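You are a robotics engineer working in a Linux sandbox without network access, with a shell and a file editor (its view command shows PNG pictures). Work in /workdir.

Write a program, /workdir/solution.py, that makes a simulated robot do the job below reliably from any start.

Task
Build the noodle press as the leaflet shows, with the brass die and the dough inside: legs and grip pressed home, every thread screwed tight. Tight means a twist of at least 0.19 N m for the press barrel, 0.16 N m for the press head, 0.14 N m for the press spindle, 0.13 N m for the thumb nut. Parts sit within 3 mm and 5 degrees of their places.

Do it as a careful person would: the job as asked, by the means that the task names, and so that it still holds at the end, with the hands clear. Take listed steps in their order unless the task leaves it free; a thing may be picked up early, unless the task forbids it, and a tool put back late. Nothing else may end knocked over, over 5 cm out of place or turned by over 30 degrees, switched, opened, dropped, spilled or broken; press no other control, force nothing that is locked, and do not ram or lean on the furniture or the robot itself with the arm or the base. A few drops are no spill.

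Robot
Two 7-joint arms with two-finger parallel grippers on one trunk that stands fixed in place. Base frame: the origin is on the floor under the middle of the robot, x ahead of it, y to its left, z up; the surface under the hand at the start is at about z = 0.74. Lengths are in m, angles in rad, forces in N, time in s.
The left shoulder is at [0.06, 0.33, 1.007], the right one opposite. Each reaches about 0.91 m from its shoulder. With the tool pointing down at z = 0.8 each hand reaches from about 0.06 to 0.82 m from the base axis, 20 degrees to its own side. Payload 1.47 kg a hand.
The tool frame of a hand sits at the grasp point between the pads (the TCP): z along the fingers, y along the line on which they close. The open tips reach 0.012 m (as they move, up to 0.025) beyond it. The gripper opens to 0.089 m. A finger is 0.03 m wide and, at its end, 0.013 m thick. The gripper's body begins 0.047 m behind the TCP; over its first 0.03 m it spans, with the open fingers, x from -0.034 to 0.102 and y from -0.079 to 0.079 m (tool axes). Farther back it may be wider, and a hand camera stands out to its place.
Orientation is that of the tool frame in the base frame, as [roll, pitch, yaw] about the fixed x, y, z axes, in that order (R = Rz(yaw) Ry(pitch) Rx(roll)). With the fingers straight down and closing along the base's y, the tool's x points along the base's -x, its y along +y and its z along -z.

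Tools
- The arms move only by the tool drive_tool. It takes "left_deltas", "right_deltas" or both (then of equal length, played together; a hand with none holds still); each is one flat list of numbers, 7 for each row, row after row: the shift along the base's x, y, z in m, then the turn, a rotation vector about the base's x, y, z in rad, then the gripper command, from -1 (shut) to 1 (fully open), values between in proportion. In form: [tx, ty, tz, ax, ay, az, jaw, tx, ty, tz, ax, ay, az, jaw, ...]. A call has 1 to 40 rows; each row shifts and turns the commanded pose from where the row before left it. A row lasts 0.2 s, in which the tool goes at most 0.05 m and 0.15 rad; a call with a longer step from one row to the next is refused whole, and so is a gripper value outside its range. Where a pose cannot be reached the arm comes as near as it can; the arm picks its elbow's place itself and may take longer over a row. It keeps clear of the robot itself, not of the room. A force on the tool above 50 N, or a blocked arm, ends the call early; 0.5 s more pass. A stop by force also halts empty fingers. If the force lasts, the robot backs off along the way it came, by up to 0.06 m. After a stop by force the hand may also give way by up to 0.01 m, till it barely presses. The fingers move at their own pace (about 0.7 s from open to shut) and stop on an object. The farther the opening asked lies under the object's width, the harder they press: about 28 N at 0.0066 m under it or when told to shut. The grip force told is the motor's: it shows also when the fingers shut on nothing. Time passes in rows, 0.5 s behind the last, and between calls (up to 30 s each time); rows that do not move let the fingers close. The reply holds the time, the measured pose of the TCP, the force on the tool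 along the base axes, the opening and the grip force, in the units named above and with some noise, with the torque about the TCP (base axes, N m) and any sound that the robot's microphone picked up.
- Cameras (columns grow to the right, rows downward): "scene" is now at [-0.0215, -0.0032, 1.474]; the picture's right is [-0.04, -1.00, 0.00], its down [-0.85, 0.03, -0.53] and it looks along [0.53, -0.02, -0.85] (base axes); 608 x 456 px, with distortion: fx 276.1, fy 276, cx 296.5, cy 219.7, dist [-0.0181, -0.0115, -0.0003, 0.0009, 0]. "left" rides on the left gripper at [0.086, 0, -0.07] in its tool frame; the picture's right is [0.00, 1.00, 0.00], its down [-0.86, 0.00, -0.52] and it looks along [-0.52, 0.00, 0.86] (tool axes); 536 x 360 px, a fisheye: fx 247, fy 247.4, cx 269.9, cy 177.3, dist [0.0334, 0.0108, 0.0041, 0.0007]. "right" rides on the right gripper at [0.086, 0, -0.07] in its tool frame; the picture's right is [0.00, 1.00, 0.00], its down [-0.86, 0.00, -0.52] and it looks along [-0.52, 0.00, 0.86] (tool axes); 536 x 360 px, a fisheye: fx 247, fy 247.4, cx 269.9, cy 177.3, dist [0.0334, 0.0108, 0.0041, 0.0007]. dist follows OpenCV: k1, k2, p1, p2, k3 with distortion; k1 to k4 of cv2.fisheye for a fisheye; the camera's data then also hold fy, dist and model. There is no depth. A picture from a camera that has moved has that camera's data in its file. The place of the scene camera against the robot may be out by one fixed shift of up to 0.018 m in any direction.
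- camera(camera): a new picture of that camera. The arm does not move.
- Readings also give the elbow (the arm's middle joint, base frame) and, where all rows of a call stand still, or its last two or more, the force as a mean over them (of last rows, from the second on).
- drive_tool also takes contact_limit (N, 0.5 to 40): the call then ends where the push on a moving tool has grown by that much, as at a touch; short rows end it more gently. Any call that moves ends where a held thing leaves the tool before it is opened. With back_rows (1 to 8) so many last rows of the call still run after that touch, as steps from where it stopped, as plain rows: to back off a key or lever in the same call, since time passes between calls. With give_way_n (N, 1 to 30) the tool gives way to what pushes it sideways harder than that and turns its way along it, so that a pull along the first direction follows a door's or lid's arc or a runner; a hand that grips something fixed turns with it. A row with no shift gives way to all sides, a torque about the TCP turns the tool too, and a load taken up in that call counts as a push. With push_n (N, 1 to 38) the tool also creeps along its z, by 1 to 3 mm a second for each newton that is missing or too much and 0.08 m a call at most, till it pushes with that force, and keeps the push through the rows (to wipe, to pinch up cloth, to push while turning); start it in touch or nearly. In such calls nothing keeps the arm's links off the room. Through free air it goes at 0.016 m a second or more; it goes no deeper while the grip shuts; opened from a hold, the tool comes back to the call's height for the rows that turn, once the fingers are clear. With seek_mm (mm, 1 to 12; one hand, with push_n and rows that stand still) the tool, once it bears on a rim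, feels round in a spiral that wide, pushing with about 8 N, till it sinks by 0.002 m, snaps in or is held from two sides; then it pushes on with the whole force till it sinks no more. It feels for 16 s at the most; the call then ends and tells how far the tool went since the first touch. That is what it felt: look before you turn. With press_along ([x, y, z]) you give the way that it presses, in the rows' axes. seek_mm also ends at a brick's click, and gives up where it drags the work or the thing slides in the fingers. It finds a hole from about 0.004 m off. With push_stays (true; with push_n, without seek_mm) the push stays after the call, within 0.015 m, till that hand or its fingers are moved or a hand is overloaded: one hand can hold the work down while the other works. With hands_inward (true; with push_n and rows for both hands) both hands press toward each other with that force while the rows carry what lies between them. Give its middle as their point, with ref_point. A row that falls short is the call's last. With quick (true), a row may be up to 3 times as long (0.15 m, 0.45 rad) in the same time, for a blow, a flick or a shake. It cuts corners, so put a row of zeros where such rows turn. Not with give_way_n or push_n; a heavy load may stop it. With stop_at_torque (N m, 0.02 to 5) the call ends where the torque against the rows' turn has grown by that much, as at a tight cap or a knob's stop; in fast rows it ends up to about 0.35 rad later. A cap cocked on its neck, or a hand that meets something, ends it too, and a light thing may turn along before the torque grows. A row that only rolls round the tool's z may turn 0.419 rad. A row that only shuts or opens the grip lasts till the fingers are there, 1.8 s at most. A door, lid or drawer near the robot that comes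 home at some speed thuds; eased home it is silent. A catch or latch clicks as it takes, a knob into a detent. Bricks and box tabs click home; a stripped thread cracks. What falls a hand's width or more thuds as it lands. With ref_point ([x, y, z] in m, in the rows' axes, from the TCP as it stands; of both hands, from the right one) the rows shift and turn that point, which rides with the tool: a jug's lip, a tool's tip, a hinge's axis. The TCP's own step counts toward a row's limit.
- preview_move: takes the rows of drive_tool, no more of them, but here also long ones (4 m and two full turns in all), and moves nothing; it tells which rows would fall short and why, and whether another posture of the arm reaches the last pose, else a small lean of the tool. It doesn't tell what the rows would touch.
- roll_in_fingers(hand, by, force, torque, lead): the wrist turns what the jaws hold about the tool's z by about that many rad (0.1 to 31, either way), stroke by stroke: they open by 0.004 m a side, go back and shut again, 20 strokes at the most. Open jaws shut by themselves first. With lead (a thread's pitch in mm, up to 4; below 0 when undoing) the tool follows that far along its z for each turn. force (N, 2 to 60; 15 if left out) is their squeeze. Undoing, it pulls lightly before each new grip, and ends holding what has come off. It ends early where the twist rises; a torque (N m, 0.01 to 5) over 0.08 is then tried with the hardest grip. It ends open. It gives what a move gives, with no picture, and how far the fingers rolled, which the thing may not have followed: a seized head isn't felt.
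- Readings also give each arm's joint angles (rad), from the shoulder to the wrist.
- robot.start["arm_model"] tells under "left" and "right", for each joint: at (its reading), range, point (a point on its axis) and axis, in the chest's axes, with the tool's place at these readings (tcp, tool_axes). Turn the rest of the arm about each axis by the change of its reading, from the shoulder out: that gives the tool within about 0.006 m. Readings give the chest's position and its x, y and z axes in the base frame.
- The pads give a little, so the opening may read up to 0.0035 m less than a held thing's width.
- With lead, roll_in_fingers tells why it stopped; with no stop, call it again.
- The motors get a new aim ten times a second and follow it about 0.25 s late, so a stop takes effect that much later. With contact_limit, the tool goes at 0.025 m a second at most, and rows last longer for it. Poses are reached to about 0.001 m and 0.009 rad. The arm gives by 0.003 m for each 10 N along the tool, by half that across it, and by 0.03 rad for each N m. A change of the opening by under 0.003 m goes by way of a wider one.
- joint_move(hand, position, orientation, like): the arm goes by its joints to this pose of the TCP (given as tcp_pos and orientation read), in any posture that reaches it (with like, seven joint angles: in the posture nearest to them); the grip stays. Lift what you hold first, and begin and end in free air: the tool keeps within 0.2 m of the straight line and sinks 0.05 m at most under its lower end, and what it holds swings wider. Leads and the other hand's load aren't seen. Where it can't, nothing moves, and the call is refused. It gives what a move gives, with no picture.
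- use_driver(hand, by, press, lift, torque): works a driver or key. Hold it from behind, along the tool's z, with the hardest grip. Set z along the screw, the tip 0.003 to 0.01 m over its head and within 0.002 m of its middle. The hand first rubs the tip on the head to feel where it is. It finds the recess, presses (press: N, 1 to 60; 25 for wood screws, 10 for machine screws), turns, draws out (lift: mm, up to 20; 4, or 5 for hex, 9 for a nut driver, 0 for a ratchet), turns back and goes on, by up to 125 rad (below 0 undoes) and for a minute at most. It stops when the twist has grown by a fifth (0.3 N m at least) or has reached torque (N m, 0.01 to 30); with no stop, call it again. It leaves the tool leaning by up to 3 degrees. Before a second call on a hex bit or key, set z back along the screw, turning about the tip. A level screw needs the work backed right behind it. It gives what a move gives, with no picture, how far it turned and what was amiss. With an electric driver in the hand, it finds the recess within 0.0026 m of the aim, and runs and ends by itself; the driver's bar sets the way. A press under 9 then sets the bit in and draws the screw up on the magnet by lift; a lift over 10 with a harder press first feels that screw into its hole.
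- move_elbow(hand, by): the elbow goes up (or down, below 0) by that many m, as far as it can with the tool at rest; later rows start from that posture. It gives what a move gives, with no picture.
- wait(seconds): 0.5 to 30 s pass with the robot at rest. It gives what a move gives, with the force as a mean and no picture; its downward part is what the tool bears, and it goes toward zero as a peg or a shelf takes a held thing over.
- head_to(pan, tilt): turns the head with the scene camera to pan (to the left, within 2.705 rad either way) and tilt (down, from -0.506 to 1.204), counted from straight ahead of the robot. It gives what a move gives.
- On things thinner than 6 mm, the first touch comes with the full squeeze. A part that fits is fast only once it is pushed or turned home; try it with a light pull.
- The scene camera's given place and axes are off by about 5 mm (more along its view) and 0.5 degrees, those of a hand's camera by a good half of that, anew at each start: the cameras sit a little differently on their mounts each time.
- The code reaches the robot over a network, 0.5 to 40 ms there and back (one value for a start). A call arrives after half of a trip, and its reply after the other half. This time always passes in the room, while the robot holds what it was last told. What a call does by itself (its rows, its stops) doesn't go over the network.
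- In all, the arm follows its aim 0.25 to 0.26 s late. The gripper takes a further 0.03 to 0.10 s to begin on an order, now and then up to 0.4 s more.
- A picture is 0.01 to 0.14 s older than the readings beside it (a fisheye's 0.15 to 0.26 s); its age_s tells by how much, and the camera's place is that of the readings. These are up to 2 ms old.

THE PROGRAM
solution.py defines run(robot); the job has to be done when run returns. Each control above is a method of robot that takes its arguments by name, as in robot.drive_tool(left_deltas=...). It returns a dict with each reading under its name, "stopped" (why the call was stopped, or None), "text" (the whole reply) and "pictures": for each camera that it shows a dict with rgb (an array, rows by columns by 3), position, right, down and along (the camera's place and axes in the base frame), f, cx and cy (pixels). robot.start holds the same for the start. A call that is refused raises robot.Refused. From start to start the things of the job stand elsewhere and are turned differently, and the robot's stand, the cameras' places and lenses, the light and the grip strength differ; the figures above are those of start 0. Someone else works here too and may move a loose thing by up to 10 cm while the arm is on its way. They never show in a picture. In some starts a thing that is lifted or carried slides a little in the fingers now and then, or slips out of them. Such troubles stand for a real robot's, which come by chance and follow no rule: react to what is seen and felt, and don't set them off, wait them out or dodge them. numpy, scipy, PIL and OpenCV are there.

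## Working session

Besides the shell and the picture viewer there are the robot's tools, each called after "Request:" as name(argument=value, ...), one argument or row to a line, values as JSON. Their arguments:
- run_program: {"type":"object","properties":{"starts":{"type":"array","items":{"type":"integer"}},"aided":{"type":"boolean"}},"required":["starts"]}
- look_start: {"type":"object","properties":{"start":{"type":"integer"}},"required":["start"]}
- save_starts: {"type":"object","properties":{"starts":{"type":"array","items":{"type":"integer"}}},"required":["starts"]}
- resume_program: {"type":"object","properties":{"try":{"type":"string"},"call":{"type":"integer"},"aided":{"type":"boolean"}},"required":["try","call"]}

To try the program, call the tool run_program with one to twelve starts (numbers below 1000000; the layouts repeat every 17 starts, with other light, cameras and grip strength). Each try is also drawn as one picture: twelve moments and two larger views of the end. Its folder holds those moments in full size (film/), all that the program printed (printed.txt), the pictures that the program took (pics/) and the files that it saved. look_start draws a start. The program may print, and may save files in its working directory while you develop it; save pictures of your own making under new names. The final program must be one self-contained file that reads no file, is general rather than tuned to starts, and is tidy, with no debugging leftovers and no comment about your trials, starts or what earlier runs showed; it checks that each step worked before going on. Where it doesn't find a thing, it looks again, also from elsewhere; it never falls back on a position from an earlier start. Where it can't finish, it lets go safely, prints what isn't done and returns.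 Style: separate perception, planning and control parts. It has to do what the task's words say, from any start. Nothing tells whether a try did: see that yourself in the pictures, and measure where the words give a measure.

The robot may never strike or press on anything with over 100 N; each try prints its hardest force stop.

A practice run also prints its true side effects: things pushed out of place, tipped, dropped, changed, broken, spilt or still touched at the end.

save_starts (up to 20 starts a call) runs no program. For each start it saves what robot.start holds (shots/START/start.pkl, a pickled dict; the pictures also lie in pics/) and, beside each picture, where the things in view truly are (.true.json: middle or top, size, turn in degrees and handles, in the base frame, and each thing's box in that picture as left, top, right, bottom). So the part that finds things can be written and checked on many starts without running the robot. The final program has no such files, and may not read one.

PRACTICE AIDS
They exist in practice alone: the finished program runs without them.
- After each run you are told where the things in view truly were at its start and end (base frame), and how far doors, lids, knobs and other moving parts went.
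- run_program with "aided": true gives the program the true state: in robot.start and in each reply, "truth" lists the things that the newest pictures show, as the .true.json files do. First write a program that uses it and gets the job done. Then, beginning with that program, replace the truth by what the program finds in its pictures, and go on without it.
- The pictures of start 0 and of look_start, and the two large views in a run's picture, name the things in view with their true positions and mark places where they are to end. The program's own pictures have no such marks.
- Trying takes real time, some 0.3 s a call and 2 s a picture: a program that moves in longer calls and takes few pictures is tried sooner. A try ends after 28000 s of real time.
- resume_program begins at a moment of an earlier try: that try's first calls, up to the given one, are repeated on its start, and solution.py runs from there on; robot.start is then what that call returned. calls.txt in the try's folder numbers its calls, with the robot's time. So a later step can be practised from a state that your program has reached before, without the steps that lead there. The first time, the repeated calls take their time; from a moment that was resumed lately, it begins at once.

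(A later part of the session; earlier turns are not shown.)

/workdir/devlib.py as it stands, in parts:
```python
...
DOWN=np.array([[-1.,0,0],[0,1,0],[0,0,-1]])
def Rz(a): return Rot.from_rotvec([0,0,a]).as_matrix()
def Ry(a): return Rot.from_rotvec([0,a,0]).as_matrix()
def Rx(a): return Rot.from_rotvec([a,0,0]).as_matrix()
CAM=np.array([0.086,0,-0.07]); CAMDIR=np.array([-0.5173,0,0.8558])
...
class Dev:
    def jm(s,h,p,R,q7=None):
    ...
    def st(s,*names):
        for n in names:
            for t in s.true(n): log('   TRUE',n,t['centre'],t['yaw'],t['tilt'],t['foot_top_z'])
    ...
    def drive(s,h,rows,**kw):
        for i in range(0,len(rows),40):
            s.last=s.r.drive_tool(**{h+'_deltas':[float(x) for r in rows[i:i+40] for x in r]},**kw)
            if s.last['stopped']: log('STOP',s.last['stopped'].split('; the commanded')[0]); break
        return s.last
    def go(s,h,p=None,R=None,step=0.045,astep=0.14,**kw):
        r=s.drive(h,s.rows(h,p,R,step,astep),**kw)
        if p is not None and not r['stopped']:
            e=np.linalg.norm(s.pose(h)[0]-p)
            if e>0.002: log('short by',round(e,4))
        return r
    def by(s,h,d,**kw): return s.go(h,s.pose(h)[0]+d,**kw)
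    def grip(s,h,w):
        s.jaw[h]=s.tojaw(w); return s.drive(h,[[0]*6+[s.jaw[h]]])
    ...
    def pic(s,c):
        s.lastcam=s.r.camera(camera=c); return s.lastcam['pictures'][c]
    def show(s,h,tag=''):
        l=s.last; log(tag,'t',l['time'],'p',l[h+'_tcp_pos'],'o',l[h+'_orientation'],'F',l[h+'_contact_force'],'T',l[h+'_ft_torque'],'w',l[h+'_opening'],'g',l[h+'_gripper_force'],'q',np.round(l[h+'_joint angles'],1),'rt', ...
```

Request:
run_program(
  starts=[1,9,15,6],
  aided=true,
)

```text
start 1: the program ran to its end; ended at 32 s after 21 calls; force stops 0; side effects: none; picture: runs/008_start1/film.png
truly, at the start (base frame, m): press base middle [0.43, 0.02, 0.763], turned -90.0 degrees; noodle dish middle [0.448, 0.389, 0.763], turned -117.0 degrees; three-armed collar middle [0.401, 0.22, 0.758], turned -84.0 degrees; brass die middle [0.472, -0.266, 0.759], turned -50.0 degrees; rice dough middle [0.506, -0.373, 0.77], turned 36.0 degrees; piston middle [0.609, -0.429, 0.759], turned -44.0 degrees; crank middle [0.46, -0.435, 0.754], turned 8.0 degrees; press leg middle [0.58, 0.4, 0.81], turned -90.0 degrees; press leg middle [0.58, 0.33, 0.81], turned -90.0 degrees; press leg middle [0.58, 0.26, 0.81], turned -90.0 degrees; press barrel middle [0.598, 0.018, 0.787], turned -126.0 degrees; press head middle [0.548, -0.173, 0.767], turned 119.0 degrees; press spindle middle [0.663, 0.293, 0.786], turned -150.0 degrees; thumb nut middle [0.272, -0.047, 0.748], turned -24.0 degrees; wooden grip middle [0.383, -0.42, 0.757], turned 14.0 degrees; green board middle [0.46, 0.02, 0.745], turned -90.0 degrees
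truly, at the end (base frame, m): press base middle [0.43, 0.02, 0.763], turned -90.0 degrees; noodle dish middle [0.448, 0.389, 0.763], turned -117.0 degrees; three-armed collar middle [0.401, 0.22, 0.758], turned -84.0 degrees; brass die middle [0.472, -0.266, 0.759], turned -50.0 degrees; rice dough middle [0.506, -0.373, 0.77], turned 36.0 degrees; piston middle [0.609, -0.429, 0.759], turned -44.0 degrees; crank middle [0.46, -0.435, 0.754], turned 8.0 degrees; press leg middle [0.58, 0.4, 0.81], turned -90.0 degrees; press leg middle [0.58, 0.33, 0.81], turned -90.0 degrees; press leg middle [0.58, 0.26, 0.81], turned -90.0 degrees; press barrel middle [0.598, 0.018, 0.787], turned -126.0 degrees; press head middle [0.548, -0.173, 0.767], turned 119.0 degrees; press spindle middle [0.663, 0.293, 0.786], turned -150.0 degrees; thumb nut middle [0.272, -0.047, 0.748], turned -24.0 degrees; wooden grip middle [0.383, -0.42, 0.757], turned 14.0 degrees; wooden block middle [0.58, 0.295, 0.765], turned -90.0 degrees

start 9: the program ran to its end; ended at 29 s after 21 calls; force stops 0; side effects: none; picture: runs/008_start9/film.png
truly, at the start (base frame, m): press base middle [0.53, 0.12, 0.763], turned -90.0 degrees; noodle dish middle [0.48, 0.47, 0.763], turned -90.0 degrees; three-armed collar middle [0.551, 0.308, 0.758], turned 12.0 degrees; brass die middle [0.674, -0.092, 0.759], turned -121.0 degrees; rice dough middle [0.734, -0.332, 0.76], turned 96.0 degrees; piston middle [0.429, -0.198, 0.764], turned 71.0 degrees; crank middle [0.37, -0.106, 0.76], turned -111.0 degrees; press leg middle [0.68, 0.5, 0.81], turned -90.0 degrees; press leg middle [0.68, 0.43, 0.81], turned -90.0 degrees; press leg middle [0.68, 0.36, 0.81], turned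 -90.0 degrees; press barrel middle [0.701, 0.148, 0.787], turned 50.0 degrees; press head middle [0.515, -0.308, 0.767], turned -69.0 degrees; press spindle middle [0.63, 0.519, 0.796], turned -164.0 degrees; thumb nut middle [0.586, -0.252, 0.758], turned -53.0 degrees; wooden grip middle [0.411, -0.015, 0.766], turned 128.0 degrees; steel die middle [0.525, -0.035, 0.759], turned -90.0 degrees
truly, at the end (base frame, m): press base middle [0.53, 0.12, 0.763], turned -90.0 degrees; noodle dish middle [0.48, 0.47, 0.763], turned -90.0 degrees; three-armed collar middle [0.551, 0.308, 0.758], turned 12.0 degrees; brass die middle [0.674, -0.092, 0.759], turned -121.0 degrees; rice dough middle [0.734, -0.332, 0.76], turned 96.0 degrees; piston middle [0.429, -0.198, 0.764], turned 71.0 degrees; crank middle [0.37, -0.106, 0.76], turned -111.0 degrees; press leg middle [0.68, 0.5, 0.81], turned -90.0 degrees; press leg middle [0.68, 0.43, 0.81], turned -90.0 degrees; press leg middle [0.68, 0.36, 0.81], turned -90.0 degrees; press barrel middle [0.701, 0.148, 0.787], turned 50.0 degrees; press head middle [0.515, -0.308, 0.767], turned -69.0 degrees; press spindle middle [0.63, 0.519, 0.796], turned -164.0 degrees; thumb nut middle [0.586, -0.252, 0.758], turned -53.0 degrees; wooden grip middle [0.411, -0.015, 0.766], turned 128.0 degrees; wooden block middle [0.68, 0.395, 0.765], turned -90.0 degrees

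start 15: the program ran to its end; ended at 28 s after 21 calls; force stops 0; side effects: none; picture: runs/008_start15/film.png
truly, at the start (base frame, m): press base middle [0.38, 0.07, 0.763], turned -90.0 degrees; noodle dish middle [0.363, 0.441, 0.763], turned -5.0 degrees; three-armed collar middle [0.348, 0.26, 0.758], turned -90.0 degrees; brass die middle [0.224, 0.011, 0.756], turned -114.0 degrees; rice dough middle [0.485, -0.345, 0.77], turned -44.0 degrees; piston middle [0.405, -0.155, 0.764], turned -32.0 degrees; crank middle [0.239, -0.107, 0.764], turned 52.0 degrees; press leg middle [0.53, 0.45, 0.81], turned -90.0 degrees; press leg middle [0.53, 0.38, 0.81], turned -90.0 degrees; press leg middle [0.53, 0.31, 0.81], turned -90.0 degrees; press barrel middle [0.397, -0.375, 0.785], turned -116.0 degrees; press head middle [0.549, -0.227, 0.767], turned 16.0 degrees; press spindle middle [0.27, 0.377, 0.796], turned 124.0 degrees; thumb nut middle [0.474, -0.196, 0.758], turned -48.0 degrees; wooden grip middle [0.29, -0.377, 0.757], turned 63.0 degrees; steel die middle [0.375, -0.085, 0.759], turned -90.0 degrees
truly, at the end (base frame, m): press base middle [0.38, 0.07, 0.763], turned -90.0 degrees; noodle dish middle [0.363, 0.441, 0.763], turned -5.0 degrees; three-armed collar middle [0.348, 0.26, 0.758], turned -90.0 degrees; brass die middle [0.224, 0.011, 0.756], turned -114.0 degrees; rice dough middle [0.485, -0.345, 0.77], turned -44.0 degrees; piston middle [0.405, -0.155, 0.764], turned -32.0 degrees; crank middle [0.239, -0.107, 0.764], turned 52.0 degrees; press leg middle [0.53, 0.45, 0.81], turned -90.0 degrees; press leg middle [0.53, 0.38, 0.81], turned -90.0 degrees; press leg middle [0.53, 0.31, 0.81],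 turned -90.0 degrees; press barrel middle [0.397, -0.375, 0.785], turned -116.0 degrees; press head middle [0.549, -0.227, 0.767], turned 16.0 degrees; press spindle middle [0.27, 0.377, 0.796], turned 124.0 degrees; thumb nut middle [0.474, -0.196, 0.758], turned -48.0 degrees; wooden grip middle [0.29, -0.377, 0.757], turned 63.0 degrees; wooden block middle [0.53, 0.345, 0.765], turned -90.0 degrees

start 6: the program ran to its end; ended at 32 s after 21 calls; force stops 0; side effects: none; picture: runs/008_start6/film.png
truly, at the start (base frame, m): press base middle [0.507, 0.105, 0.763], turned -173.0 degrees; noodle dish middle [0.381, 0.48, 0.763], turned -130.0 degrees; three-armed collar middle [0.448, 0.31, 0.758], turned -90.0 degrees; brass die middle [0.527, -0.32, 0.756], turned 118.0 degrees; rice dough middle [0.548, -0.109, 0.77], turned -109.0 degrees; piston middle [0.395, -0.194, 0.764], turned -156.0 degrees; crank middle [0.332, 0.076, 0.764], turned 41.0 degrees; press leg middle [0.63, 0.5, 0.81], turned -90.0 degrees; press leg middle [0.63, 0.43, 0.81], turned -90.0 degrees; press leg middle [0.63, 0.36, 0.81], turned -90.0 degrees; press barrel middle [0.62, -0.05, 0.787], turned -90.0 degrees; press head middle [0.615, -0.257, 0.767], turned -26.0 degrees; press spindle middle [0.35, 0.208, 0.796], turned 134.0 degrees; thumb nut middle [0.325, -0.207, 0.751], turned -147.0 degrees; wooden grip middle [0.356, -0.288, 0.766], turned 41.0 degrees; steel die middle [0.475, -0.035, 0.759], turned -90.0 degrees
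truly, at the end (base frame, m): press base middle [0.507, 0.105, 0.763], turned -173.0 degrees; noodle dish middle [0.381, 0.48, 0.763], turned -130.0 degrees; three-armed collar middle [0.448, 0.31, 0.758], turned -90.0 degrees; brass die middle [0.527, -0.32, 0.756], turned 118.0 degrees; rice dough middle [0.548, -0.109, 0.77], turned -109.0 degrees; piston middle [0.395, -0.194, 0.764], turned -156.0 degrees; crank middle [0.332, 0.076, 0.764], turned 41.0 degrees; press leg middle [0.63, 0.5, 0.81], turned -90.0 degrees; press leg middle [0.63, 0.43, 0.81], turned -90.0 degrees; press leg middle [0.63, 0.36, 0.81], turned -90.0 degrees; press barrel middle [0.62, -0.05, 0.787], turned -90.0 degrees; press head middle [0.615, -0.257, 0.767], turned -26.0 degrees; press spindle middle [0.35, 0.208, 0.796], turned 134.0 degrees; thumb nut middle [0.325, -0.207, 0.751], turned -147.0 degrees; wooden grip middle [0.356, -0.288, 0.766], turned 41.0 degrees; wooden block middle [0.63, 0.395, 0.765], turned -90.0 degrees
```

```bash
cd /workdir; grep wall runs/0{08,09,10,11}*/log.txt; cat runs/008*/log.txt | cut -c1-260
```

```text
runs/008_start1/log.txt:wall Mon Dec 21 08:11:26 2026
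runs/008_start1/log.txt:wall Mon Dec 21 08:12:26 2026
runs/008_start15/log.txt:wall Mon Dec 21 08:11:26 2026
runs/008_start15/log.txt:wall Mon Dec 21 08:12:21 2026
runs/008_start6/log.txt:wall Mon Dec 21 08:11:26 2026
runs/008_start6/log.txt:wall Mon Dec 21 08:12:24 2026
runs/008_start9/log.txt:wall Mon Dec 21 08:11:26 2026
runs/008_start9/log.txt:wall Mon Dec 21 08:12:21 2026
wall Mon Dec 21 08:11:26 2026
 t 8.0 p [0.4457, 0.1243, 1.0433] o [3.142, 0.0, -3.142] F [0.3, -0.1, -0.3] T [-0.01, 0.01, 0.01] w 0.0891 g 0.0 q [ 0.7 -0.1 -0.2  2.  -0.   1.3 -2.6] rt 18
jm left [ 0.65 -0.34  0.    2.2   0.    1.28  2.22] [0.579, -0.34, 0.066, 2.203, 0.021, 1.279, 2.21] [-0.0002 -0.0005 -0.0002] 14.1 None 24.9
 t 14.1 p [0.3598, 0.0995, 1.0298] o [3.14, -0.002, 1.574] F [-0.4, 0.7, 0.5] T [0.0, -0.01, 0.01] w 0.0891 g 0.0 q [ 0.6 -0.3  0.1  2.2  0.   1.3  2.2] rt 28
jm left [-0.04  0.04  0.    1.76  0.    1.35 -0.04] [0.134, 0.04, -0.18, 1.756, 0.009, 1.349, -0.049] [0.0004 0.     0.0001] 17.5 None 32.6
 t 17.5 p [0.5504, 0.35, 1.0501] o [3.14, 0.003, -0.002] F [0.3, 0.2, -0.3] T [-0.01, 0.02, 0.02] w 0.0891 g 0.1 q [ 0.1  0.  -0.2  1.8  0.   1.3 -0. ] rt 35
jm left [ 0.07 -0.13  0.    2.    0.    1.27 -1.5 ] [0.093, -0.129, -0.021, 2.002, -0.003, 1.267, -1.497] [-0.0006 -0.0004 -0.0004] 19.9 None 37.7
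 t 19.9 p [0.4994, 0.2996, 1.0296] o [3.142, 0.002, -1.569] F [-0.4, 0.1, -1.1] T [0.0, 0.01, -0.01] w 0.0891 g 0.0 q [ 0.1 -0.1 -0.   2.  -0.   1.3 -1.5] rt 40
jm right [ 0.65 -0.34  0.    2.2   0.    1.28  2.23] [0.581, -0.34, 0.063, 2.199, 0.021, 1.283, 2.208] [0.     0.0001 0.0004] 25.9 None 46.2
 t 25.9 p [0.36, -0.0999, 1.0304] o [3.142, -0.002, -1.573] F [0.9, 0.2, 0.6] T [-0.03, 0.03, 0.0] w 0.0888 g 0.1 q [ 0.6 -0.3  0.1  2.2  0.   1.3  2.2] rt 49
jm right [-0.04  0.04  0.    1.76 -0.    1.34 -0.04] [0.106, 0.038, -0.152, 1.758, 0.009, 1.346, -0.045] [ 0.0001 -0.0003  0.0002] 29.2 None 52.6
 t 29.2 p [0.5501, -0.3503, 1.0502] o [-3.138, 0.0, -0.002] F [0.6, -0.3, -0.5] T [0.02, -0.02, 0.05] w 0.0888 g 0.2 q [ 0.1  0.  -0.2  1.8  0.   1.3 -0. ] rt 54
jm right [ 0.07 -0.13  0.    2.   -0.    1.27 -1.5 ] [0.18, -0.126, -0.106, 1.995, -0.012, 1.272, -1.496] [ 0.0002 -0.0001  0.0004] 31.6 None 57.3
 t 31.6 p [0.5002, -0.3001, 1.0304] o [-3.14, -0.002, 1.573] F [0.1, 0.3, 0.4] T [0.02, 0.03, -0.01] w 0.0888 g 0.1 q [ 0.2 -0.1 -0.1  2.  -0.   1.3 -1.5] rt 60
wall Mon Dec 21 08:12:26 2026
wall Mon Dec 21 08:11:26 2026
 t 7.8 p [0.4489, 0.4573, 1.0224] o [-3.142, 0.0, 3.141] F [-0.8, -0.5, 0.3] T [-0.01, 0.01, -0.01] w 0.0889 g 0.1 q [-1.2 -0.3  0.8  2.1  0.2  1.3  2.6] rt 17
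jm left [ 0.65 -0.34  0.    2.2   0.    1.28  2.22] [0.611, -0.339, 0.04, 2.201, 0.01, 1.279, 2.215] [ 0.0003 -0.0004  0.0001] 10.6 None 20.3
 t 10.6 p [0.3603, 0.0996, 1.0301] o [3.14, -0.002, 1.569] F [0.2, -1.1, 0.2] T [-0.01, -0.02, 0.0] w 0.0889 g 0.0 q [ 0.6 -0.3  0.   2.2  0.   1.3  2.2] rt 22
jm left [-0.04  0.04  0.    1.76  0.    1.35 -0.04] [0.169, 0.04, -0.216, 1.756, 0.01, 1.349, -0.047] [0.0004 0.0001 0.0001] 14.0 None 26.4
 t 14.0 p [0.5504, 0.3501, 1.0501] o [3.14, 0.001, 0.0] F [0.9, 0.3, -0.3] T [0.01, 0.01, 0.02] w 0.0889 g 0.1 q [ 0.2  0.  -0.2  1.8  0.   1.3 -0. ] rt 29
jm left [ 0.07 -0.13  0.    2.    0.    1.27 -1.5 ] [0.106, -0.126, -0.037, 1.998, -0.005, 1.271, -1.501] [0.0002 0.0004 0.    ] 16.4 None 32.7
 t 16.4 p [0.5002, 0.3004, 1.03] o [-3.142, 0.0, -1.572] F [-0.4, 0.4, 0.1] T [-0.01, 0.02, -0.01] w 0.0889 g 0.1 q [ 0.1 -0.1 -0.   2.  -0.   1.3 -1.5] rt 34
jm right [ 0.65 -0.34  0.    2.2  -0.    1.28  2.23] [0.599, -0.344, 0.049, 2.204, 0.014, 1.278, 2.208] [-0.0004  0.0003  0.    ] 22.5 None 41.4
 t 22.5 p [0.3596, -0.0997, 1.03] o [-3.138, 0.0, -1.566] F [0.0, -0.3, -0.2] T [0.0, 0.0, -0.02] w 0.0889 g 0.0 q [ 0.6 -0.3  0.   2.2  0.   1.3  2.2] rt 44
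jm right [-0.04  0.04  0.    1.76 -0.    1.35 -0.04] [0.166, 0.038, -0.213, 1.759, 0.01, 1.344, -0.045] [ 0.0002 -0.0004 -0.0003] 25.8 None 47.4
 t 25.8 p [0.5502, -0.3504, 1.0497] o [-3.138, 0.0, -0.003] F [1.0, -0.4, -0.1] T [0.03, 0.01, 0.02] w 0.0889 g 0.0 q [ 0.2  0.  -0.2  1.8  0.   1.3 -0. ] rt 49
jm right [ 0.07 -0.13  0.    2.   -0.    1.27 -1.5 ] [0.075, -0.131, -0.007, 2.004, 0.0, 1.265, -1.501] [-0.0004  0.     -0.0003] 28.2 None 51.9
 t 28.2 p [0.4996, -0.3, 1.0297] o [3.138, -0.002, 1.569] F [0.1, 0.7, 0.7] T [-0.01, -0.02, 0.05] w 0.0889 g 0.1 q [ 0.1 -0.1 -0.   2.   0.   1.3 -1.5] rt 54
wall Mon Dec 21 08:12:21 2026
wall Mon Dec 21 08:11:26 2026
 t 7.8 p [0.4025, 0.2282, 1.0536] o [-3.141, 0.0, -3.141] F [0.5, 0.0, 0.0] T [0.01, 0.0, -0.01] w 0.0887 g 0.0 q [ 0.6 -0.4 -0.3  2.2 -0.1  1.4 -2.7] rt 17
jm left [ 0.65 -0.34  0.    2.2  -0.    1.28  2.22] [0.606, -0.344, 0.042, 2.206, 0.014, 1.276, 2.21] [ 0.0001 -0.0003 -0.0002] 14.1 None 23.7
 t 14.1 p [0.3601, 0.0997, 1.0298] o [3.138, 0.0, 1.567] F [-0.9, -1.1, 0.3] T [-0.01, 0.02, -0.02] w 0.0887 g 0.1 q [ 0.6 -0.3  0.   2.2  0.   1.3  2.2] rt 26
jm left [-0.04  0.04  0.    1.76 -0.    1.34 -0.04] [0.176, 0.037, -0.223, 1.761, 0.01, 1.346, -0.051] [-0.0003  0.0005 -0.0002] 17.4 None 30.1
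 t 17.4 p [0.5497, 0.3505, 1.0498] o [3.14, 0.0, -0.002] F [-0.5, 0.8, 0.1] T [0.0, 0.01, 0.01] w 0.0887 g 0.1 q [ 0.2  0.  -0.2  1.8  0.   1.3 -0.1] rt 32
jm left [ 0.07 -0.13  0.    2.   -0.    1.27 -1.5 ] [0.101, -0.126, -0.033, 1.997, 0.0, 1.271, -1.506] [ 0.0004 -0.0002 -0.0004] 19.8 None 34.9
 t 19.8 p [0.5004, 0.2998, 1.0296] o [3.14, -0.004, -1.574] F [-0.4, -0.2, 0.8] T [0.0, 0.0, 0.01] w 0.0887 g 0.0 q [ 0.1 -0.1 -0.   2.   0.   1.3 -1.5] rt 37
jm right [ 0.65 -0.34  0.    2.2   0.    1.28  2.22] [0.592, -0.344, 0.052, 2.206, 0.021, 1.278, 2.204] [-0.0003 -0.0001 -0.0002] 26.0 None 44.0
 t 26.0 p [0.3597, -0.1001, 1.0298] o [-3.141, 0.003, -1.569] F [-0.3, 0.6, -0.1] T [-0.01, 0.0, 0.02] w 0.0887 g 0.1 q [ 0.6 -0.3  0.1  2.2  0.   1.3  2.2] rt 46
jm right [-0.04  0.04  0.    1.76  0.    1.35 -0.04] [0.155, 0.042, -0.204, 1.754, 0.014, 1.351, -0.051] [ 0.0004 -0.0008  0.0003] 29.3 None 50.1
 t 29.3 p [0.5504, -0.3508, 1.0503] o [-3.136, 0.004, -0.002] F [0.0, 0.5, 0.5] T [0.02, 0.01, 0.04] w 0.0887 g 0.0 q [ 0.2  0.  -0.2  1.8  0.   1.4 -0.1] rt 52
jm right [ 0.07 -0.13  0.    2.    0.    1.27 -1.5 ] [0.103, -0.127, -0.033, 2.0, -0.005, 1.269, -1.503] [-0.0005  0.0001 -0.0004] 31.7 None 54.9
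 t 31.7 p [0.4995, -0.2999, 1.0296] o [-3.141, 0.0, 1.574] F [0.3, 0.3, 0.3] T [-0.04, -0.02, 0.0] w 0.0887 g 0.0 q [ 0.1 -0.1 -0.   2.  -0.   1.3 -1.5] rt 58
wall Mon Dec 21 08:12:24 2026
wall Mon Dec 21 08:11:26 2026
 t 7.9 p [0.4754, 0.4385, 1.0824] o [-3.141, 0.0, -3.141] F [0.0, 0.1, -0.1] T [-0.03, -0.02, 0.0] w 0.0885 g 0.0 q [-1.5 -0.4  1.   1.9  0.3  1.5  2.6] rt 18
jm left [ 0.65 -0.34  0.    2.2   0.    1.28  2.22] [0.604, -0.339, 0.045, 2.201, 0.012, 1.283, 2.213] [-0.0001  0.0003 -0.0004] 11.1 None 21.5
 t 11.1 p [0.3599, 0.1003, 1.0296] o [-3.14, -0.006, 1.571] F [0.0, 0.4, 0.6] T [-0.01, -0.02, -0.02] w 0.0885 g 0.1 q [ 0.6 -0.3  0.   2.2  0.   1.3  2.2] rt 23
jm left [-0.04  0.04  0.    1.76  0.    1.34 -0.04] [0.188, 0.044, -0.237, 1.752, 0.014, 1.351, -0.049] [0.0006 0.0004 0.    ] 14.4 None 27.3
 t 14.4 p [0.5506, 0.3504, 1.05] o [3.138, 0.003, 0.002] F [-0.2, 0.8, 0.1] T [-0.05, 0.01, 0.01] w 0.0885 g 0.1 q [ 0.2  0.  -0.2  1.8  0.   1.4 -0. ] rt 30
jm left [ 0.07 -0.13  0.    2.    0.    1.27 -1.5 ] [0.113, -0.127, -0.042, 1.998, -0.007, 1.272, -1.496] [-0.0003 -0.0003  0.0002] 16.9 None 32.9
 t 16.9 p [0.4997, 0.2997, 1.0302] o [3.14, 0.002, -1.569] F [0.2, 0.1, 0.0] T [0.01, -0.04, 0.01] w 0.0885 g 0.1 q [ 0.1 -0.1 -0.   2.  -0.   1.3 -1.5] rt 35
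jm right [ 0.65 -0.34  0.    2.2   0.    1.28  2.22] [0.599, -0.342, 0.051, 2.201, 0.012, 1.281, 2.213] [-0.0002 -0.0003  0.0002] 22.9 None 42.2
 t 22.9 p [0.3598, -0.1003, 1.0302] o [-3.14, -0.003, -1.573] F [0.7, -1.1, -0.7] T [0.03, -0.02, 0.0] w 0.0889 g 0.0 q [ 0.6 -0.3  0.1  2.2  0.   1.3  2.2] rt 44
jm right [-0.04  0.04  0.    1.76  0.    1.34 -0.04] [0.129, 0.033, -0.176, 1.766, 0.01, 1.339, -0.044] [-0.0002 -0.0001 -0.0004] 26.2 None 47.3
 t 26.2 p [0.5498, -0.3501, 1.0496] o [-3.138, -0.004, -0.003] F [-0.3, -0.6, -0.1] T [-0.01, 0.0, 0.02] w 0.0889 g 0.0 q [ 0.1  0.  -0.2  1.8  0.   1.3 -0. ] rt 49
jm right [ 0.07 -0.13  0.    2.    0.    1.27 -1.5 ] [0.061, -0.129, 0.005, 2.002, 0.003, 1.267, -1.508] [-0.0001  0.0002 -0.0005] 28.6 None 52.3
 t 28.6 p [0.4999, -0.2998, 1.0295] o [3.14, -0.003, 1.573] F [-0.3, -0.1, -0.1] T [0.02, 0.05, 0.02] w 0.0889 g 0.1 q [ 0.1 -0.1  0.   2.   0.   1.3 -1.5] rt 55
wall Mon Dec 21 08:12:21 2026grep: runs/009*/log.txt: No such file or directory
grep: runs/010*/log.txt: No such file or directory
grep: runs/011*/log.txt: No such file or directory
```

```bash
cd /workdir; python3 -c "
from geo import *
import glob
fs=sorted(glob.glob('runs/008_start1/pics/*scene.png'))[1:4]
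a=np.hstack([cv2.resize(cv2.imread(f),(536,402)) for f in fs])
fs=sorted(glob.glob('runs/008_start1/pics/*t.png'))[2:]
ims=[cv2.imread(f) for f in fs]
cv2.imwrite('m1.png',np.vstack([a,np.hstack(ims[:3]),np.hstack(ims[3:])]))
"
```

```text
(no output)
```

View /workdir/m1.png

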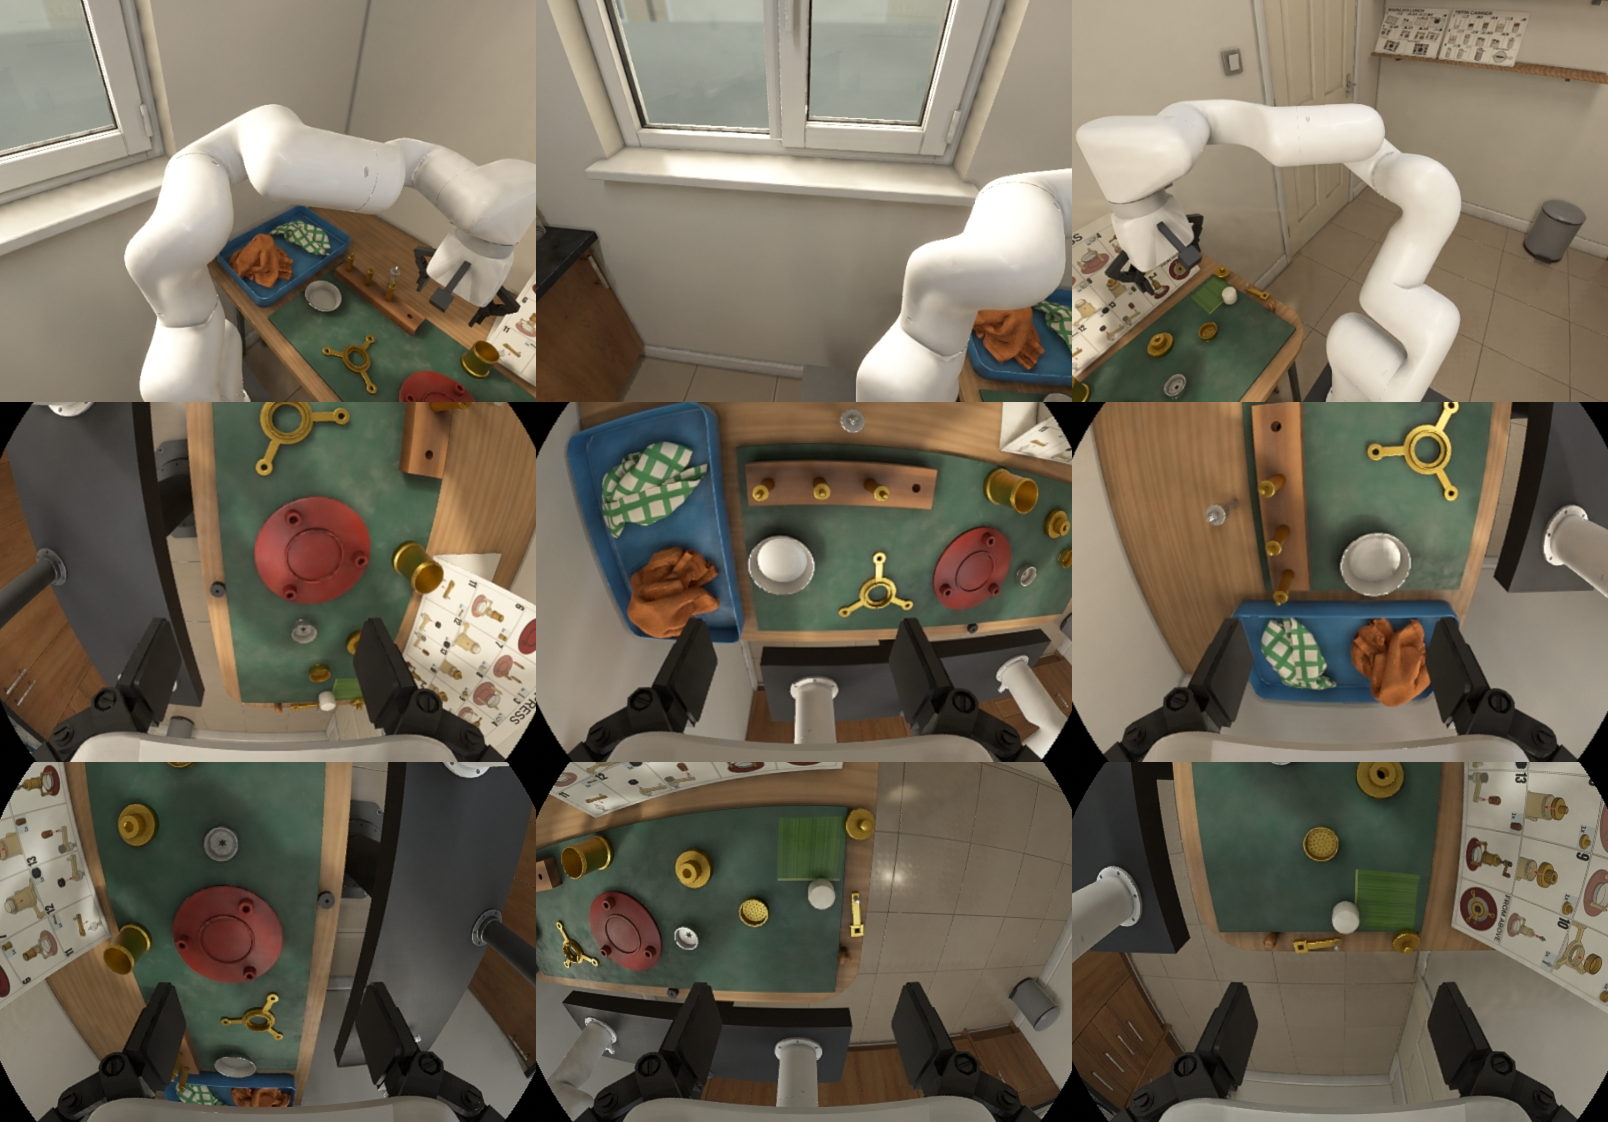

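```bash
cd /workdir; cat > solution.py <<'E'
import sys,os,time,json,pickle
sys.path.insert(0,'/workdir')
from devlib import *
def run(robot):
    d=Dev(robot)
    tr={t['name']:t for t in robot.start['truth']}
    b=tr['press base']['centre']
    case={(0.48,0.07):0,(0.476,0.017):1,(0.48,-0.03):2,(0.53,0.02):3}[(b[0],b[1])]
    h,o,sg=('right','left',1) if case in(0,1) else ('left','right',-1)
    S=np.array([0.42,-0.08*sg,1.0])
    RL=Rz(-sg*np.pi/2)@Ry(-1.027)@DOWN
    RH=Rz(sg*np.pi/2+np.pi)@DOWN   # camera on the holding arm's own side
    RH=Rz(np.pi)@DOWN
    if case==3:
        # base, collar and block from several sides
        for n,z in(('press base',0.85),('three-armed collar',0.83)):
            c=np.array(tr[n]['centre'])
            for yaw in(np.pi/2,np.pi,1.5*np.pi):
                R=Rz(yaw)@DOWN; d.jm('left',c*[1,1,0]+[0,0,z+0.02]-R[:,0]*0.0,R); d.drive('left',[[0]*6+[1]]); d.pic('left')
            R=Rz(-np.pi/2)@Ry(-0.6)@DOWN
            d.jm('left',c+[0,0,0.01]-R@CAMDIR*0.21-R@CAM,R); d.drive('left',[[0]*6+[1]]); d.pic('left')
            d.by('left',[0,0,0.08])
        return
    d.jm(h,S+[0,-0.1*sg,0],RH)
    d.jm(o,S+[0,0,-0.04]-RL@CAMDIR*0.19-RL@CAM,RL)
    T={0:[('brass die',0.047,0.012),('press head',0.03,0.012),('piston',0.015,0.01),('thumb nut',0.026,0.008)],
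       1:[('press barrel',0.056,0.02),('wooden grip',0.022,0.014),('crank',0.012,0.027),('rice dough',0.039,0.02)],
       2:[('press leg',0.016,0.03),('press spindle',0.028,0.03),('three-armed collar',0.055,0.006)]}[case]
    for n,w,dep in T:
        c=tr[n]['centre']; z=tr[n]['foot_top_z'][1]-dep+(0.024 if w<0.045 else 0.022)
        R=RH if c[0]<0.58 else Rz(np.pi/2*sg)@DOWN
        if n=='crank': R=Rz(np.radians(tr[n]['yaw']))@DOWN
        d.grip(h,min(0.089,w+0.025))
        d.jm(h,[c[0],c[1],0.91],R); d.go(h,[c[0],c[1],z],R); d.grip(h,0); d.show(h,n); d.pic(h)
        d.go(h,[c[0],c[1],0.92],R)
        dz=max(0,z-0.75-0.05)
        d.jm(h,S+[0,0,dz],RH); d.drive(h,[[0]*6+[-1]]); d.pic(o); d.show(h,n); d.st(n); d.pic(h)
        d.go(h,S+[0,(-0.04-dz)*sg,-0.02],Rx(1.0*sg)@RH); d.pic(o); d.show(h,n)
        d.go(h,S+[0,0,dz],RH)
        d.jm(h,[c[0],c[1],0.92],R); d.go(h,[c[0],c[1],z],R); d.grip(h,min(0.089,w+0.025)); d.go(h,[c[0],c[1],0.92],R)
    if case==0:
        d.jm(h,S,RH)
        for w in (0.089,0.03): d.grip(h,w); d.pic(o); d.show(h,w)
        d.go(h,S,Rz(-np.pi/2)@RH)
        for w in (0.089,0.055,0.03,0.012): d.grip(h,w); d.pic(o); d.show(h,w)
E
```

```text
(no output)
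```

Request:
run_program(
  starts=[16,12,13,5],
  aided=true,
)

```text
start 16: the program ran to its end; ended at 120 s after 84 calls; force stops 0; side effects: none; picture: runs/009_start16/film.png
truly, at the start (base frame, m): press base middle [0.48, 0.07, 0.763], turned -90.0 degrees; noodle dish middle [0.484, 0.424, 0.763], turned -36.0 degrees; three-armed collar middle [0.423, 0.244, 0.758], turned -177.0 degrees; brass die middle [0.524, -0.341, 0.759], turned 33.0 degrees; rice dough middle [0.383, -0.347, 0.77], turned 54.0 degrees; piston middle [0.477, -0.222, 0.764], turned -86.0 degrees; crank middle [0.651, 0.057, 0.764], turned -35.0 degrees; press leg middle [0.63, 0.45, 0.81], turned -90.0 degrees; press leg middle [0.63, 0.38, 0.81], turned -90.0 degrees; press leg middle [0.63, 0.31, 0.81], turned -90.0 degrees; press barrel middle [0.566, -0.111, 0.787], turned 59.0 degrees; press head middle [0.604, -0.211, 0.767], turned -82.0 degrees; press spindle middle [0.66, 0.184, 0.796], turned -95.0 degrees; thumb nut middle [0.65, -0.025, 0.758], turned -28.0 degrees; wooden grip middle [0.384, -0.193, 0.766], turned -47.0 degrees; steel die middle [0.475, -0.085, 0.759], turned -90.0 degrees
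truly, at the end (base frame, m): press base middle [0.48, 0.07, 0.763], turned -90.0 degrees; noodle dish middle [0.484, 0.424, 0.763], turned -36.0 degrees; three-armed collar middle [0.423, 0.244, 0.758], turned -177.0 degrees; brass die middle [0.526, -0.342, 0.759], turned 34.0 degrees; rice dough middle [0.383, -0.347, 0.77], turned 54.0 degrees; piston middle [0.476, -0.222, 0.764], turned -86.0 degrees; crank middle [0.651, 0.057, 0.764], turned -35.0 degrees; press leg middle [0.63, 0.31, 0.81], turned -90.0 degrees; press barrel middle [0.566, -0.111, 0.787], turned 59.0 degrees; press head middle [0.604, -0.21, 0.767], turned -82.0 degrees; press spindle middle [0.66, 0.184, 0.796], turned -95.0 degrees; thumb nut middle [0.651, -0.024, 0.758], turned -27.0 degrees; wooden grip middle [0.384, -0.193, 0.766], turned -47.0 degrees; steel die middle [0.475, -0.085, 0.759], turned -90.0 degrees; green board middle [0.51, 0.07, 0.745], turned -90.0 degrees; noodle press leaflet middle [0.818, -0.142, 0.873], turned -89.0 degrees

start 12: the program ran to its end; ended at 110 s after 70 calls; force stops 0; side effects: none; picture: runs/009_start12/film.png
truly, at the start (base frame, m): press base middle [0.476, 0.017, 0.763], turned -90.0 degrees; noodle dish middle [0.439, 0.386, 0.763], turned 101.0 degrees; three-armed collar middle [0.436, 0.216, 0.758], turned -100.0 degrees; brass die middle [0.365, -0.262, 0.759], turned 124.0 degrees; rice dough middle [0.517, -0.411, 0.77], turned 116.0 degrees; piston middle [0.545, -0.246, 0.764], turned 107.0 degrees; crank middle [0.403, -0.135, 0.764], turned -99.0 degrees; press leg middle [0.622, 0.398, 0.81], turned -90.0 degrees; press leg middle [0.623, 0.328, 0.81], turned -90.0 degrees; press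 leg middle [0.624, 0.258, 0.81], turned -90.0 degrees; press barrel middle [0.57, -0.159, 0.787], turned -123.0 degrees; press head middle [0.595, -0.332, 0.767], turned -12.0 degrees; press spindle middle [0.71, 0.299, 0.786], turned 48.0 degrees; thumb nut middle [0.322, -0.139, 0.752], turned 113.0 degrees; wooden grip middle [0.444, -0.389, 0.766], turned -145.0 degrees; steel die middle [0.472, -0.138, 0.759], turned -90.0 degrees
truly, at the end (base frame, m): press base middle [0.476, 0.017, 0.763], turned -90.0 degrees; noodle dish middle [0.439, 0.386, 0.763], turned 101.0 degrees; three-armed collar middle [0.436, 0.216, 0.758], turned -100.0 degrees; brass die middle [0.365, -0.262, 0.759], turned 124.0 degrees; rice dough middle [0.517, -0.41, 0.77], turned 116.0 degrees; piston middle [0.545, -0.246, 0.764], turned 107.0 degrees; crank middle [0.403, -0.136, 0.764], turned -99.0 degrees; press leg middle [0.623, 0.328, 0.81], turned -90.0 degrees; press leg middle [0.624, 0.258, 0.81], turned -90.0 degrees; press barrel middle [0.574, -0.16, 0.787], turned -123.0 degrees; press head middle [0.595, -0.332, 0.767], turned -12.0 degrees; thumb nut middle [0.322, -0.139, 0.752], turned 113.0 degrees; wooden grip middle [0.446, -0.388, 0.766], turned -145.0 degrees; green board middle [0.506, 0.017, 0.745], turned -90.0 degrees; steel die middle [0.472, -0.138, 0.759], turned -90.0 degrees; noodle press leaflet middle [0.834, -0.185, 0.873], turned -83.0 degrees

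start 13: the program ran to its end; ended at 80 s after 53 calls; force stops 0; side effects: none; picture: runs/009_start13/film.png
truly, at the start (base frame, m): press base middle [0.48, -0.03, 0.763], turned -90.0 degrees; noodle dish middle [0.498, 0.336, 0.763], turned 178.0 degrees; three-armed collar middle [0.41, 0.178, 0.758], turned 28.0 degrees; brass die middle [0.41, -0.264, 0.759], turned 92.0 degrees; rice dough middle [0.648, -0.288, 0.77], turned 165.0 degrees; piston middle [0.657, -0.444, 0.764], turned 37.0 degrees; crank middle [0.646, -0.187, 0.764], turned 110.0 degrees; press leg middle [0.63, 0.35, 0.81], turned -90.0 degrees; press leg middle [0.63, 0.28, 0.81], turned -90.0 degrees; press leg middle [0.63, 0.21, 0.81], turned -90.0 degrees; press barrel middle [0.519, -0.481, 0.784], turned -111.0 degrees; press head middle [0.556, -0.202, 0.767], turned -94.0 degrees; press spindle middle [0.699, 0.259, 0.786], turned 176.0 degrees; thumb nut middle [0.467, -0.355, 0.758], turned -169.0 degrees; wooden grip middle [0.319, -0.251, 0.751], turned -92.0 degrees; steel die middle [0.475, -0.185, 0.759], turned -90.0 degrees
truly, at the end (base frame, m): press base middle [0.48, -0.03, 0.763], turned -90.0 degrees; noodle dish middle [0.498, 0.336, 0.763], turned 178.0 degrees; three-armed collar middle [0.415, 0.175, 0.758], turned 28.0 degrees; brass die middle [0.41, -0.264, 0.759], turned 92.0 degrees; rice dough middle [0.648, -0.288, 0.77], turned 165.0 degrees; crank middle [0.646, -0.187, 0.764], turned 110.0 degrees; press leg middle [0.63, 0.35, 0.81], turned -90.0 degrees; press leg middle [0.63, 0.28, 0.81], turned -90.0 degrees; press leg middle [0.63, 0.21, 0.81], turned -83.0 degrees; press barrel middle [0.519, -0.481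, 0.784], turned -111.0 degrees; press head middle [0.556, -0.202, 0.767], turned -94.0 degrees; press spindle middle [0.699, 0.26, 0.786], turned 176.0 degrees; thumb nut middle [0.467, -0.355, 0.758], turned -169.0 degrees; wooden grip middle [0.319, -0.251, 0.751], turned -92.0 degrees; green board middle [0.51, -0.03, 0.745], turned -90.0 degrees; wooden block middle [0.63, 0.245, 0.765], turned -90.0 degrees

start 5: the program ran to its end; ended at 29 s after 26 calls; force stops 0; side effects: none; picture: runs/009_start5/film.png
truly, at the start (base frame, m): press base middle [0.53, 0.02, 0.763], turned -90.0 degrees; noodle dish middle [0.48, 0.37, 0.763], turned -90.0 degrees; three-armed collar middle [0.498, 0.21, 0.758], turned -90.0 degrees; brass die middle [0.415, -0.396, 0.759], turned 83.0 degrees; rice dough middle [0.589, -0.189, 0.77], turned -93.0 degrees; piston middle [0.528, -0.215, 0.764], turned -173.0 degrees; crank middle [0.526, -0.29, 0.764], turned -23.0 degrees; press leg middle [0.68, 0.4, 0.81], turned -90.0 degrees; press leg middle [0.68, 0.33, 0.81], turned -90.0 degrees; press leg middle [0.68, 0.26, 0.81], turned -90.0 degrees; press barrel middle [0.694, -0.307, 0.787], turned 68.0 degrees; press head middle [0.709, 0.086, 0.767], turned -2.0 degrees; press spindle middle [0.582, 0.331, 0.796], turned 26.0 degrees; thumb nut middle [0.607, -0.42, 0.75], turned -18.0 degrees; wooden grip middle [0.677, -0.376, 0.766], turned -68.0 degrees; steel die middle [0.525, -0.135, 0.759], turned -90.0 degrees
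truly, at the end (base frame, m): press base middle [0.53, 0.02, 0.763], turned -90.0 degrees; noodle dish middle [0.48, 0.37, 0.763], turned -90.0 degrees; three-armed collar middle [0.498, 0.21, 0.758], turned -90.0 degrees; brass die middle [0.415, -0.396, 0.759], turned 83.0 degrees; rice dough middle [0.589, -0.189, 0.77], turned -93.0 degrees; piston middle [0.528, -0.215, 0.764], turned -173.0 degrees; crank middle [0.526, -0.29, 0.764], turned -23.0 degrees; press leg middle [0.68, 0.4, 0.81], turned -90.0 degrees; press leg middle [0.68, 0.33, 0.81], turned -90.0 degrees; press leg middle [0.68, 0.26, 0.81], turned -90.0 degrees; press barrel middle [0.694, -0.307, 0.787], turned 68.0 degrees; press head middle [0.709, 0.086, 0.767], turned -2.0 degrees; press spindle middle [0.582, 0.331, 0.796], turned 26.0 degrees; thumb nut middle [0.607, -0.42, 0.75], turned -18.0 degrees; wooden grip middle [0.677, -0.376, 0.766], turned -68.0 degrees; wooden block middle [0.68, 0.295, 0.765], turned -90.0 degrees
```

```bash
cd /workdir; for s in 16 12 13; do grep -v '^jm' runs/009_start$s/log.txt | sed 's/ o \[[^]]*\]//; s/ T \[[^]]*\]//; s/ q \[.*//' | cut -c1-130; done
```

```text
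brass die t 14.2 p [0.5248, -0.3407, 0.7782] F [-0.1, 0.2, -0.5] w 0.0466 g 21.0
brass die t 18.7 p [0.4199, -0.0802, 1.0005] F [0.1, -0.1, -1.3] w 0.0466 g 21.5
   TRUE brass die [0.419, -0.08, 0.981] 33.0 0 [0.972, 0.99]
brass die t 21.7 p [0.4205, -0.1196, 0.9793] F [-0.7, 0.5, -0.9] w 0.0466 g 21.1
short by 0.0027
short by 0.0025
press head t 39.6 p [0.6048, -0.2118, 0.7973] F [0.3, 1.7, -0.2] w 0.0317 g 21.0
press head t 44.3 p [0.42, -0.0799, 0.9996] F [0.0, 0.1, -3.1] w 0.0317 g 20.4
   TRUE press head [0.419, -0.08, 0.97] 8.0 0 [0.952, 0.987]
press head t 47.3 p [0.4198, -0.1201, 0.9798] F [-0.3, -0.6, -2.2] w 0.0317 g 21.1
short by 0.0022
piston t 63.6 p [0.4787, -0.2234, 0.7924] F [-0.2, -0.3, 0.8] w 0.0158 g 20.8
short by 0.0028
piston t 69.0 p [0.4203, -0.0799, 1.0002] F [0.0, -0.4, -1.7] w 0.0158 g 21.3
   TRUE piston [0.419, -0.08, 0.972] -86.0 0 [0.958, 0.986]
piston t 72.0 p [0.4202, -0.1205, 0.9798] F [0.2, 0.8, -1.6] w 0.0158 g 20.7
short by 0.0023
thumb nut t 88.0 p [0.6505, -0.0245, 0.7817] F [0.0, -0.3, 0.1] w 0.0248 g 21.0
thumb nut t 93.3 p [0.4197, -0.0802, 1.0] F [-0.2, 0.1, -0.4] w 0.0248 g 20.7
   TRUE thumb nut [0.42, -0.08, 0.976] 62.0 0 [0.968, 0.985]
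thumb nut t 96.3 p [0.4201, -0.1202, 0.9799] F [-0.6, 0.1, 0.4] w 0.0248 g 21.0
short by 0.0024
0.089 t 110.5 p [0.4199, -0.0799, 1.0004] F [0.2, 0.0, -0.4] w 0.0888 g 0.1
0.03 t 111.7 p [0.4199, -0.0799, 1.0003] F [0.2, 0.6, -0.6] w 0.0295 g 0.1
0.089 t 116.6 p [0.4205, -0.0797, 1.0002] F [-0.8, -1.2, -0.6] w 0.0885 g 0.0
0.055 t 117.7 p [0.4205, -0.0797, 1.0002] F [0.2, 0.8, 0.0] w 0.0541 g 0.0
0.03 t 118.9 p [0.4205, -0.0797, 1.0002] F [0.0, -0.4, -1.1] w 0.0294 g 0.1
0.012 t 119.9 p [0.4205, -0.0797, 1.0002] F [0.0, 0.4, -0.5] w 0.0115 g 0.1
short by 0.0023
press barrel t 15.3 p [0.5682, -0.1586, 0.8267] F [0.4, -0.2, 0.6] w 0.0534 g 27.9
press barrel t 19.8 p [0.4202, -0.0798, 1.0271] F [-0.6, 0.5, -3.0] w 0.0534 g 28.4
   TRUE press barrel [0.422, -0.08, 0.988] -123.0 0 [0.95, 1.026]
press barrel t 22.8 p [0.4197, -0.1482, 0.9788] F [-0.7, 0.4, -2.9] w 0.0534 g 27.5
short by 0.0021
wooden grip t 40.1 p [0.4428, -0.3903, 0.7941] F [-0.5, 0.4, 0.9] w 0.0215 g 28.0
wooden grip t 45.8 p [0.4202, -0.0805, 0.9998] F [0.0, -0.1, -0.3] w 0.0215 g 27.7
   TRUE wooden grip [0.422, -0.081, 0.972] -145.0 2 [0.955, 0.989]
short by 0.002
wooden grip t 48.7 p [0.4198, -0.118, 0.9798] F [-0.6, 0.1, 0.3] w 0.0215 g 28.8
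short by 0.0024
crank t 65.5 p [0.4023, -0.1345, 0.7764] F [-0.6, -0.3, 0.3] w 0.0118 g 28.0
crank t 70.7 p [0.4206, -0.08, 1.0002] F [0.2, 0.1, -1.9] w 0.0118 g 28.1
   TRUE crank [0.42, -0.08, 0.988] -180.0 0 [0.974, 1.003]
crank t 73.8 p [0.42, -0.1202, 0.9802] F [-0.4, -0.2, -1.2] w 0.0118 g 28.0
rice dough t 90.6 p [0.5174, -0.4101, 0.7943] F [0.2, -0.3, 0.2] w 0.0382 g 28.3
short by 0.0021
rice dough t 96.4 p [0.4201, -0.0799, 0.9995] F [0.3, -0.2, -0.4] w 0.0382 g 27.7
   TRUE rice dough [0.42, -0.08, 0.975] 116.0 2 [0.955, 0.996]
rice dough t 99.3 p [0.4199, -0.1197, 0.9818] F [0.2, -0.1, -0.4] w 0.0382 g 27.7
press leg t 15.4 p [0.6303, 0.2103, 0.8488] F [0.5, -0.6, -0.4] w 0.0182 g 27.8
press leg t 20.1 p [0.4202, 0.0799, 1.0491] F [0.1, -0.7, -1.0] w 0.0182 g 27.3
   TRUE press leg [0.63, 0.35, 0.81] -90.0 0 [0.766, 0.855]
   TRUE press leg [0.63, 0.28, 0.81] -90.0 0 [0.766, 0.855]
   TRUE press leg [0.42, 0.08, 1.011] -180.0 0 [0.966, 1.056]
press leg t 23.1 p [0.4203, 0.1692, 0.9798] F [0.1, 0.6, -0.6] w 0.0182 g 28.2
press spindle t 38.1 p [0.6999, 0.2575, 0.8273] F [0.3, 0.2, 0.5] w 0.0277 g 28.3
short by 0.0022
press spindle t 42.9 p [0.4203, 0.0801, 1.0269] F [0.2, 0.0, -0.5] w 0.0277 g 27.9
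   TRUE press spindle [0.422, 0.081, 0.986] 86.0 1 [0.939, 1.032]
press spindle t 46.0 p [0.4203, 0.1473, 0.9799] F [0.3, -0.6, -1.8] w 0.0277 g 28.2
three-armed collar t 63.0 p [0.4146, 0.178, 0.7912] F [1.2, 2.1, 16.6] w 0.0 g 22.2
STOP stopped in row 3 (left hand): the held thing left the tool
three-armed collar t 66.2 p [0.4203, 0.0801, 0.9996] F [-0.4, -0.2, -0.2] w 0.0 g 17.8
   TRUE three-armed collar [0.413, 0.176, 0.758] 28.0 0 [0.75, 0.767]
three-armed collar t 69.3 p [0.4195, 0.1198, 0.9801] F [0.0, 0.4, -0.6] w 0.0 g 17.8
short by 0.0084
short by 0.0079
```

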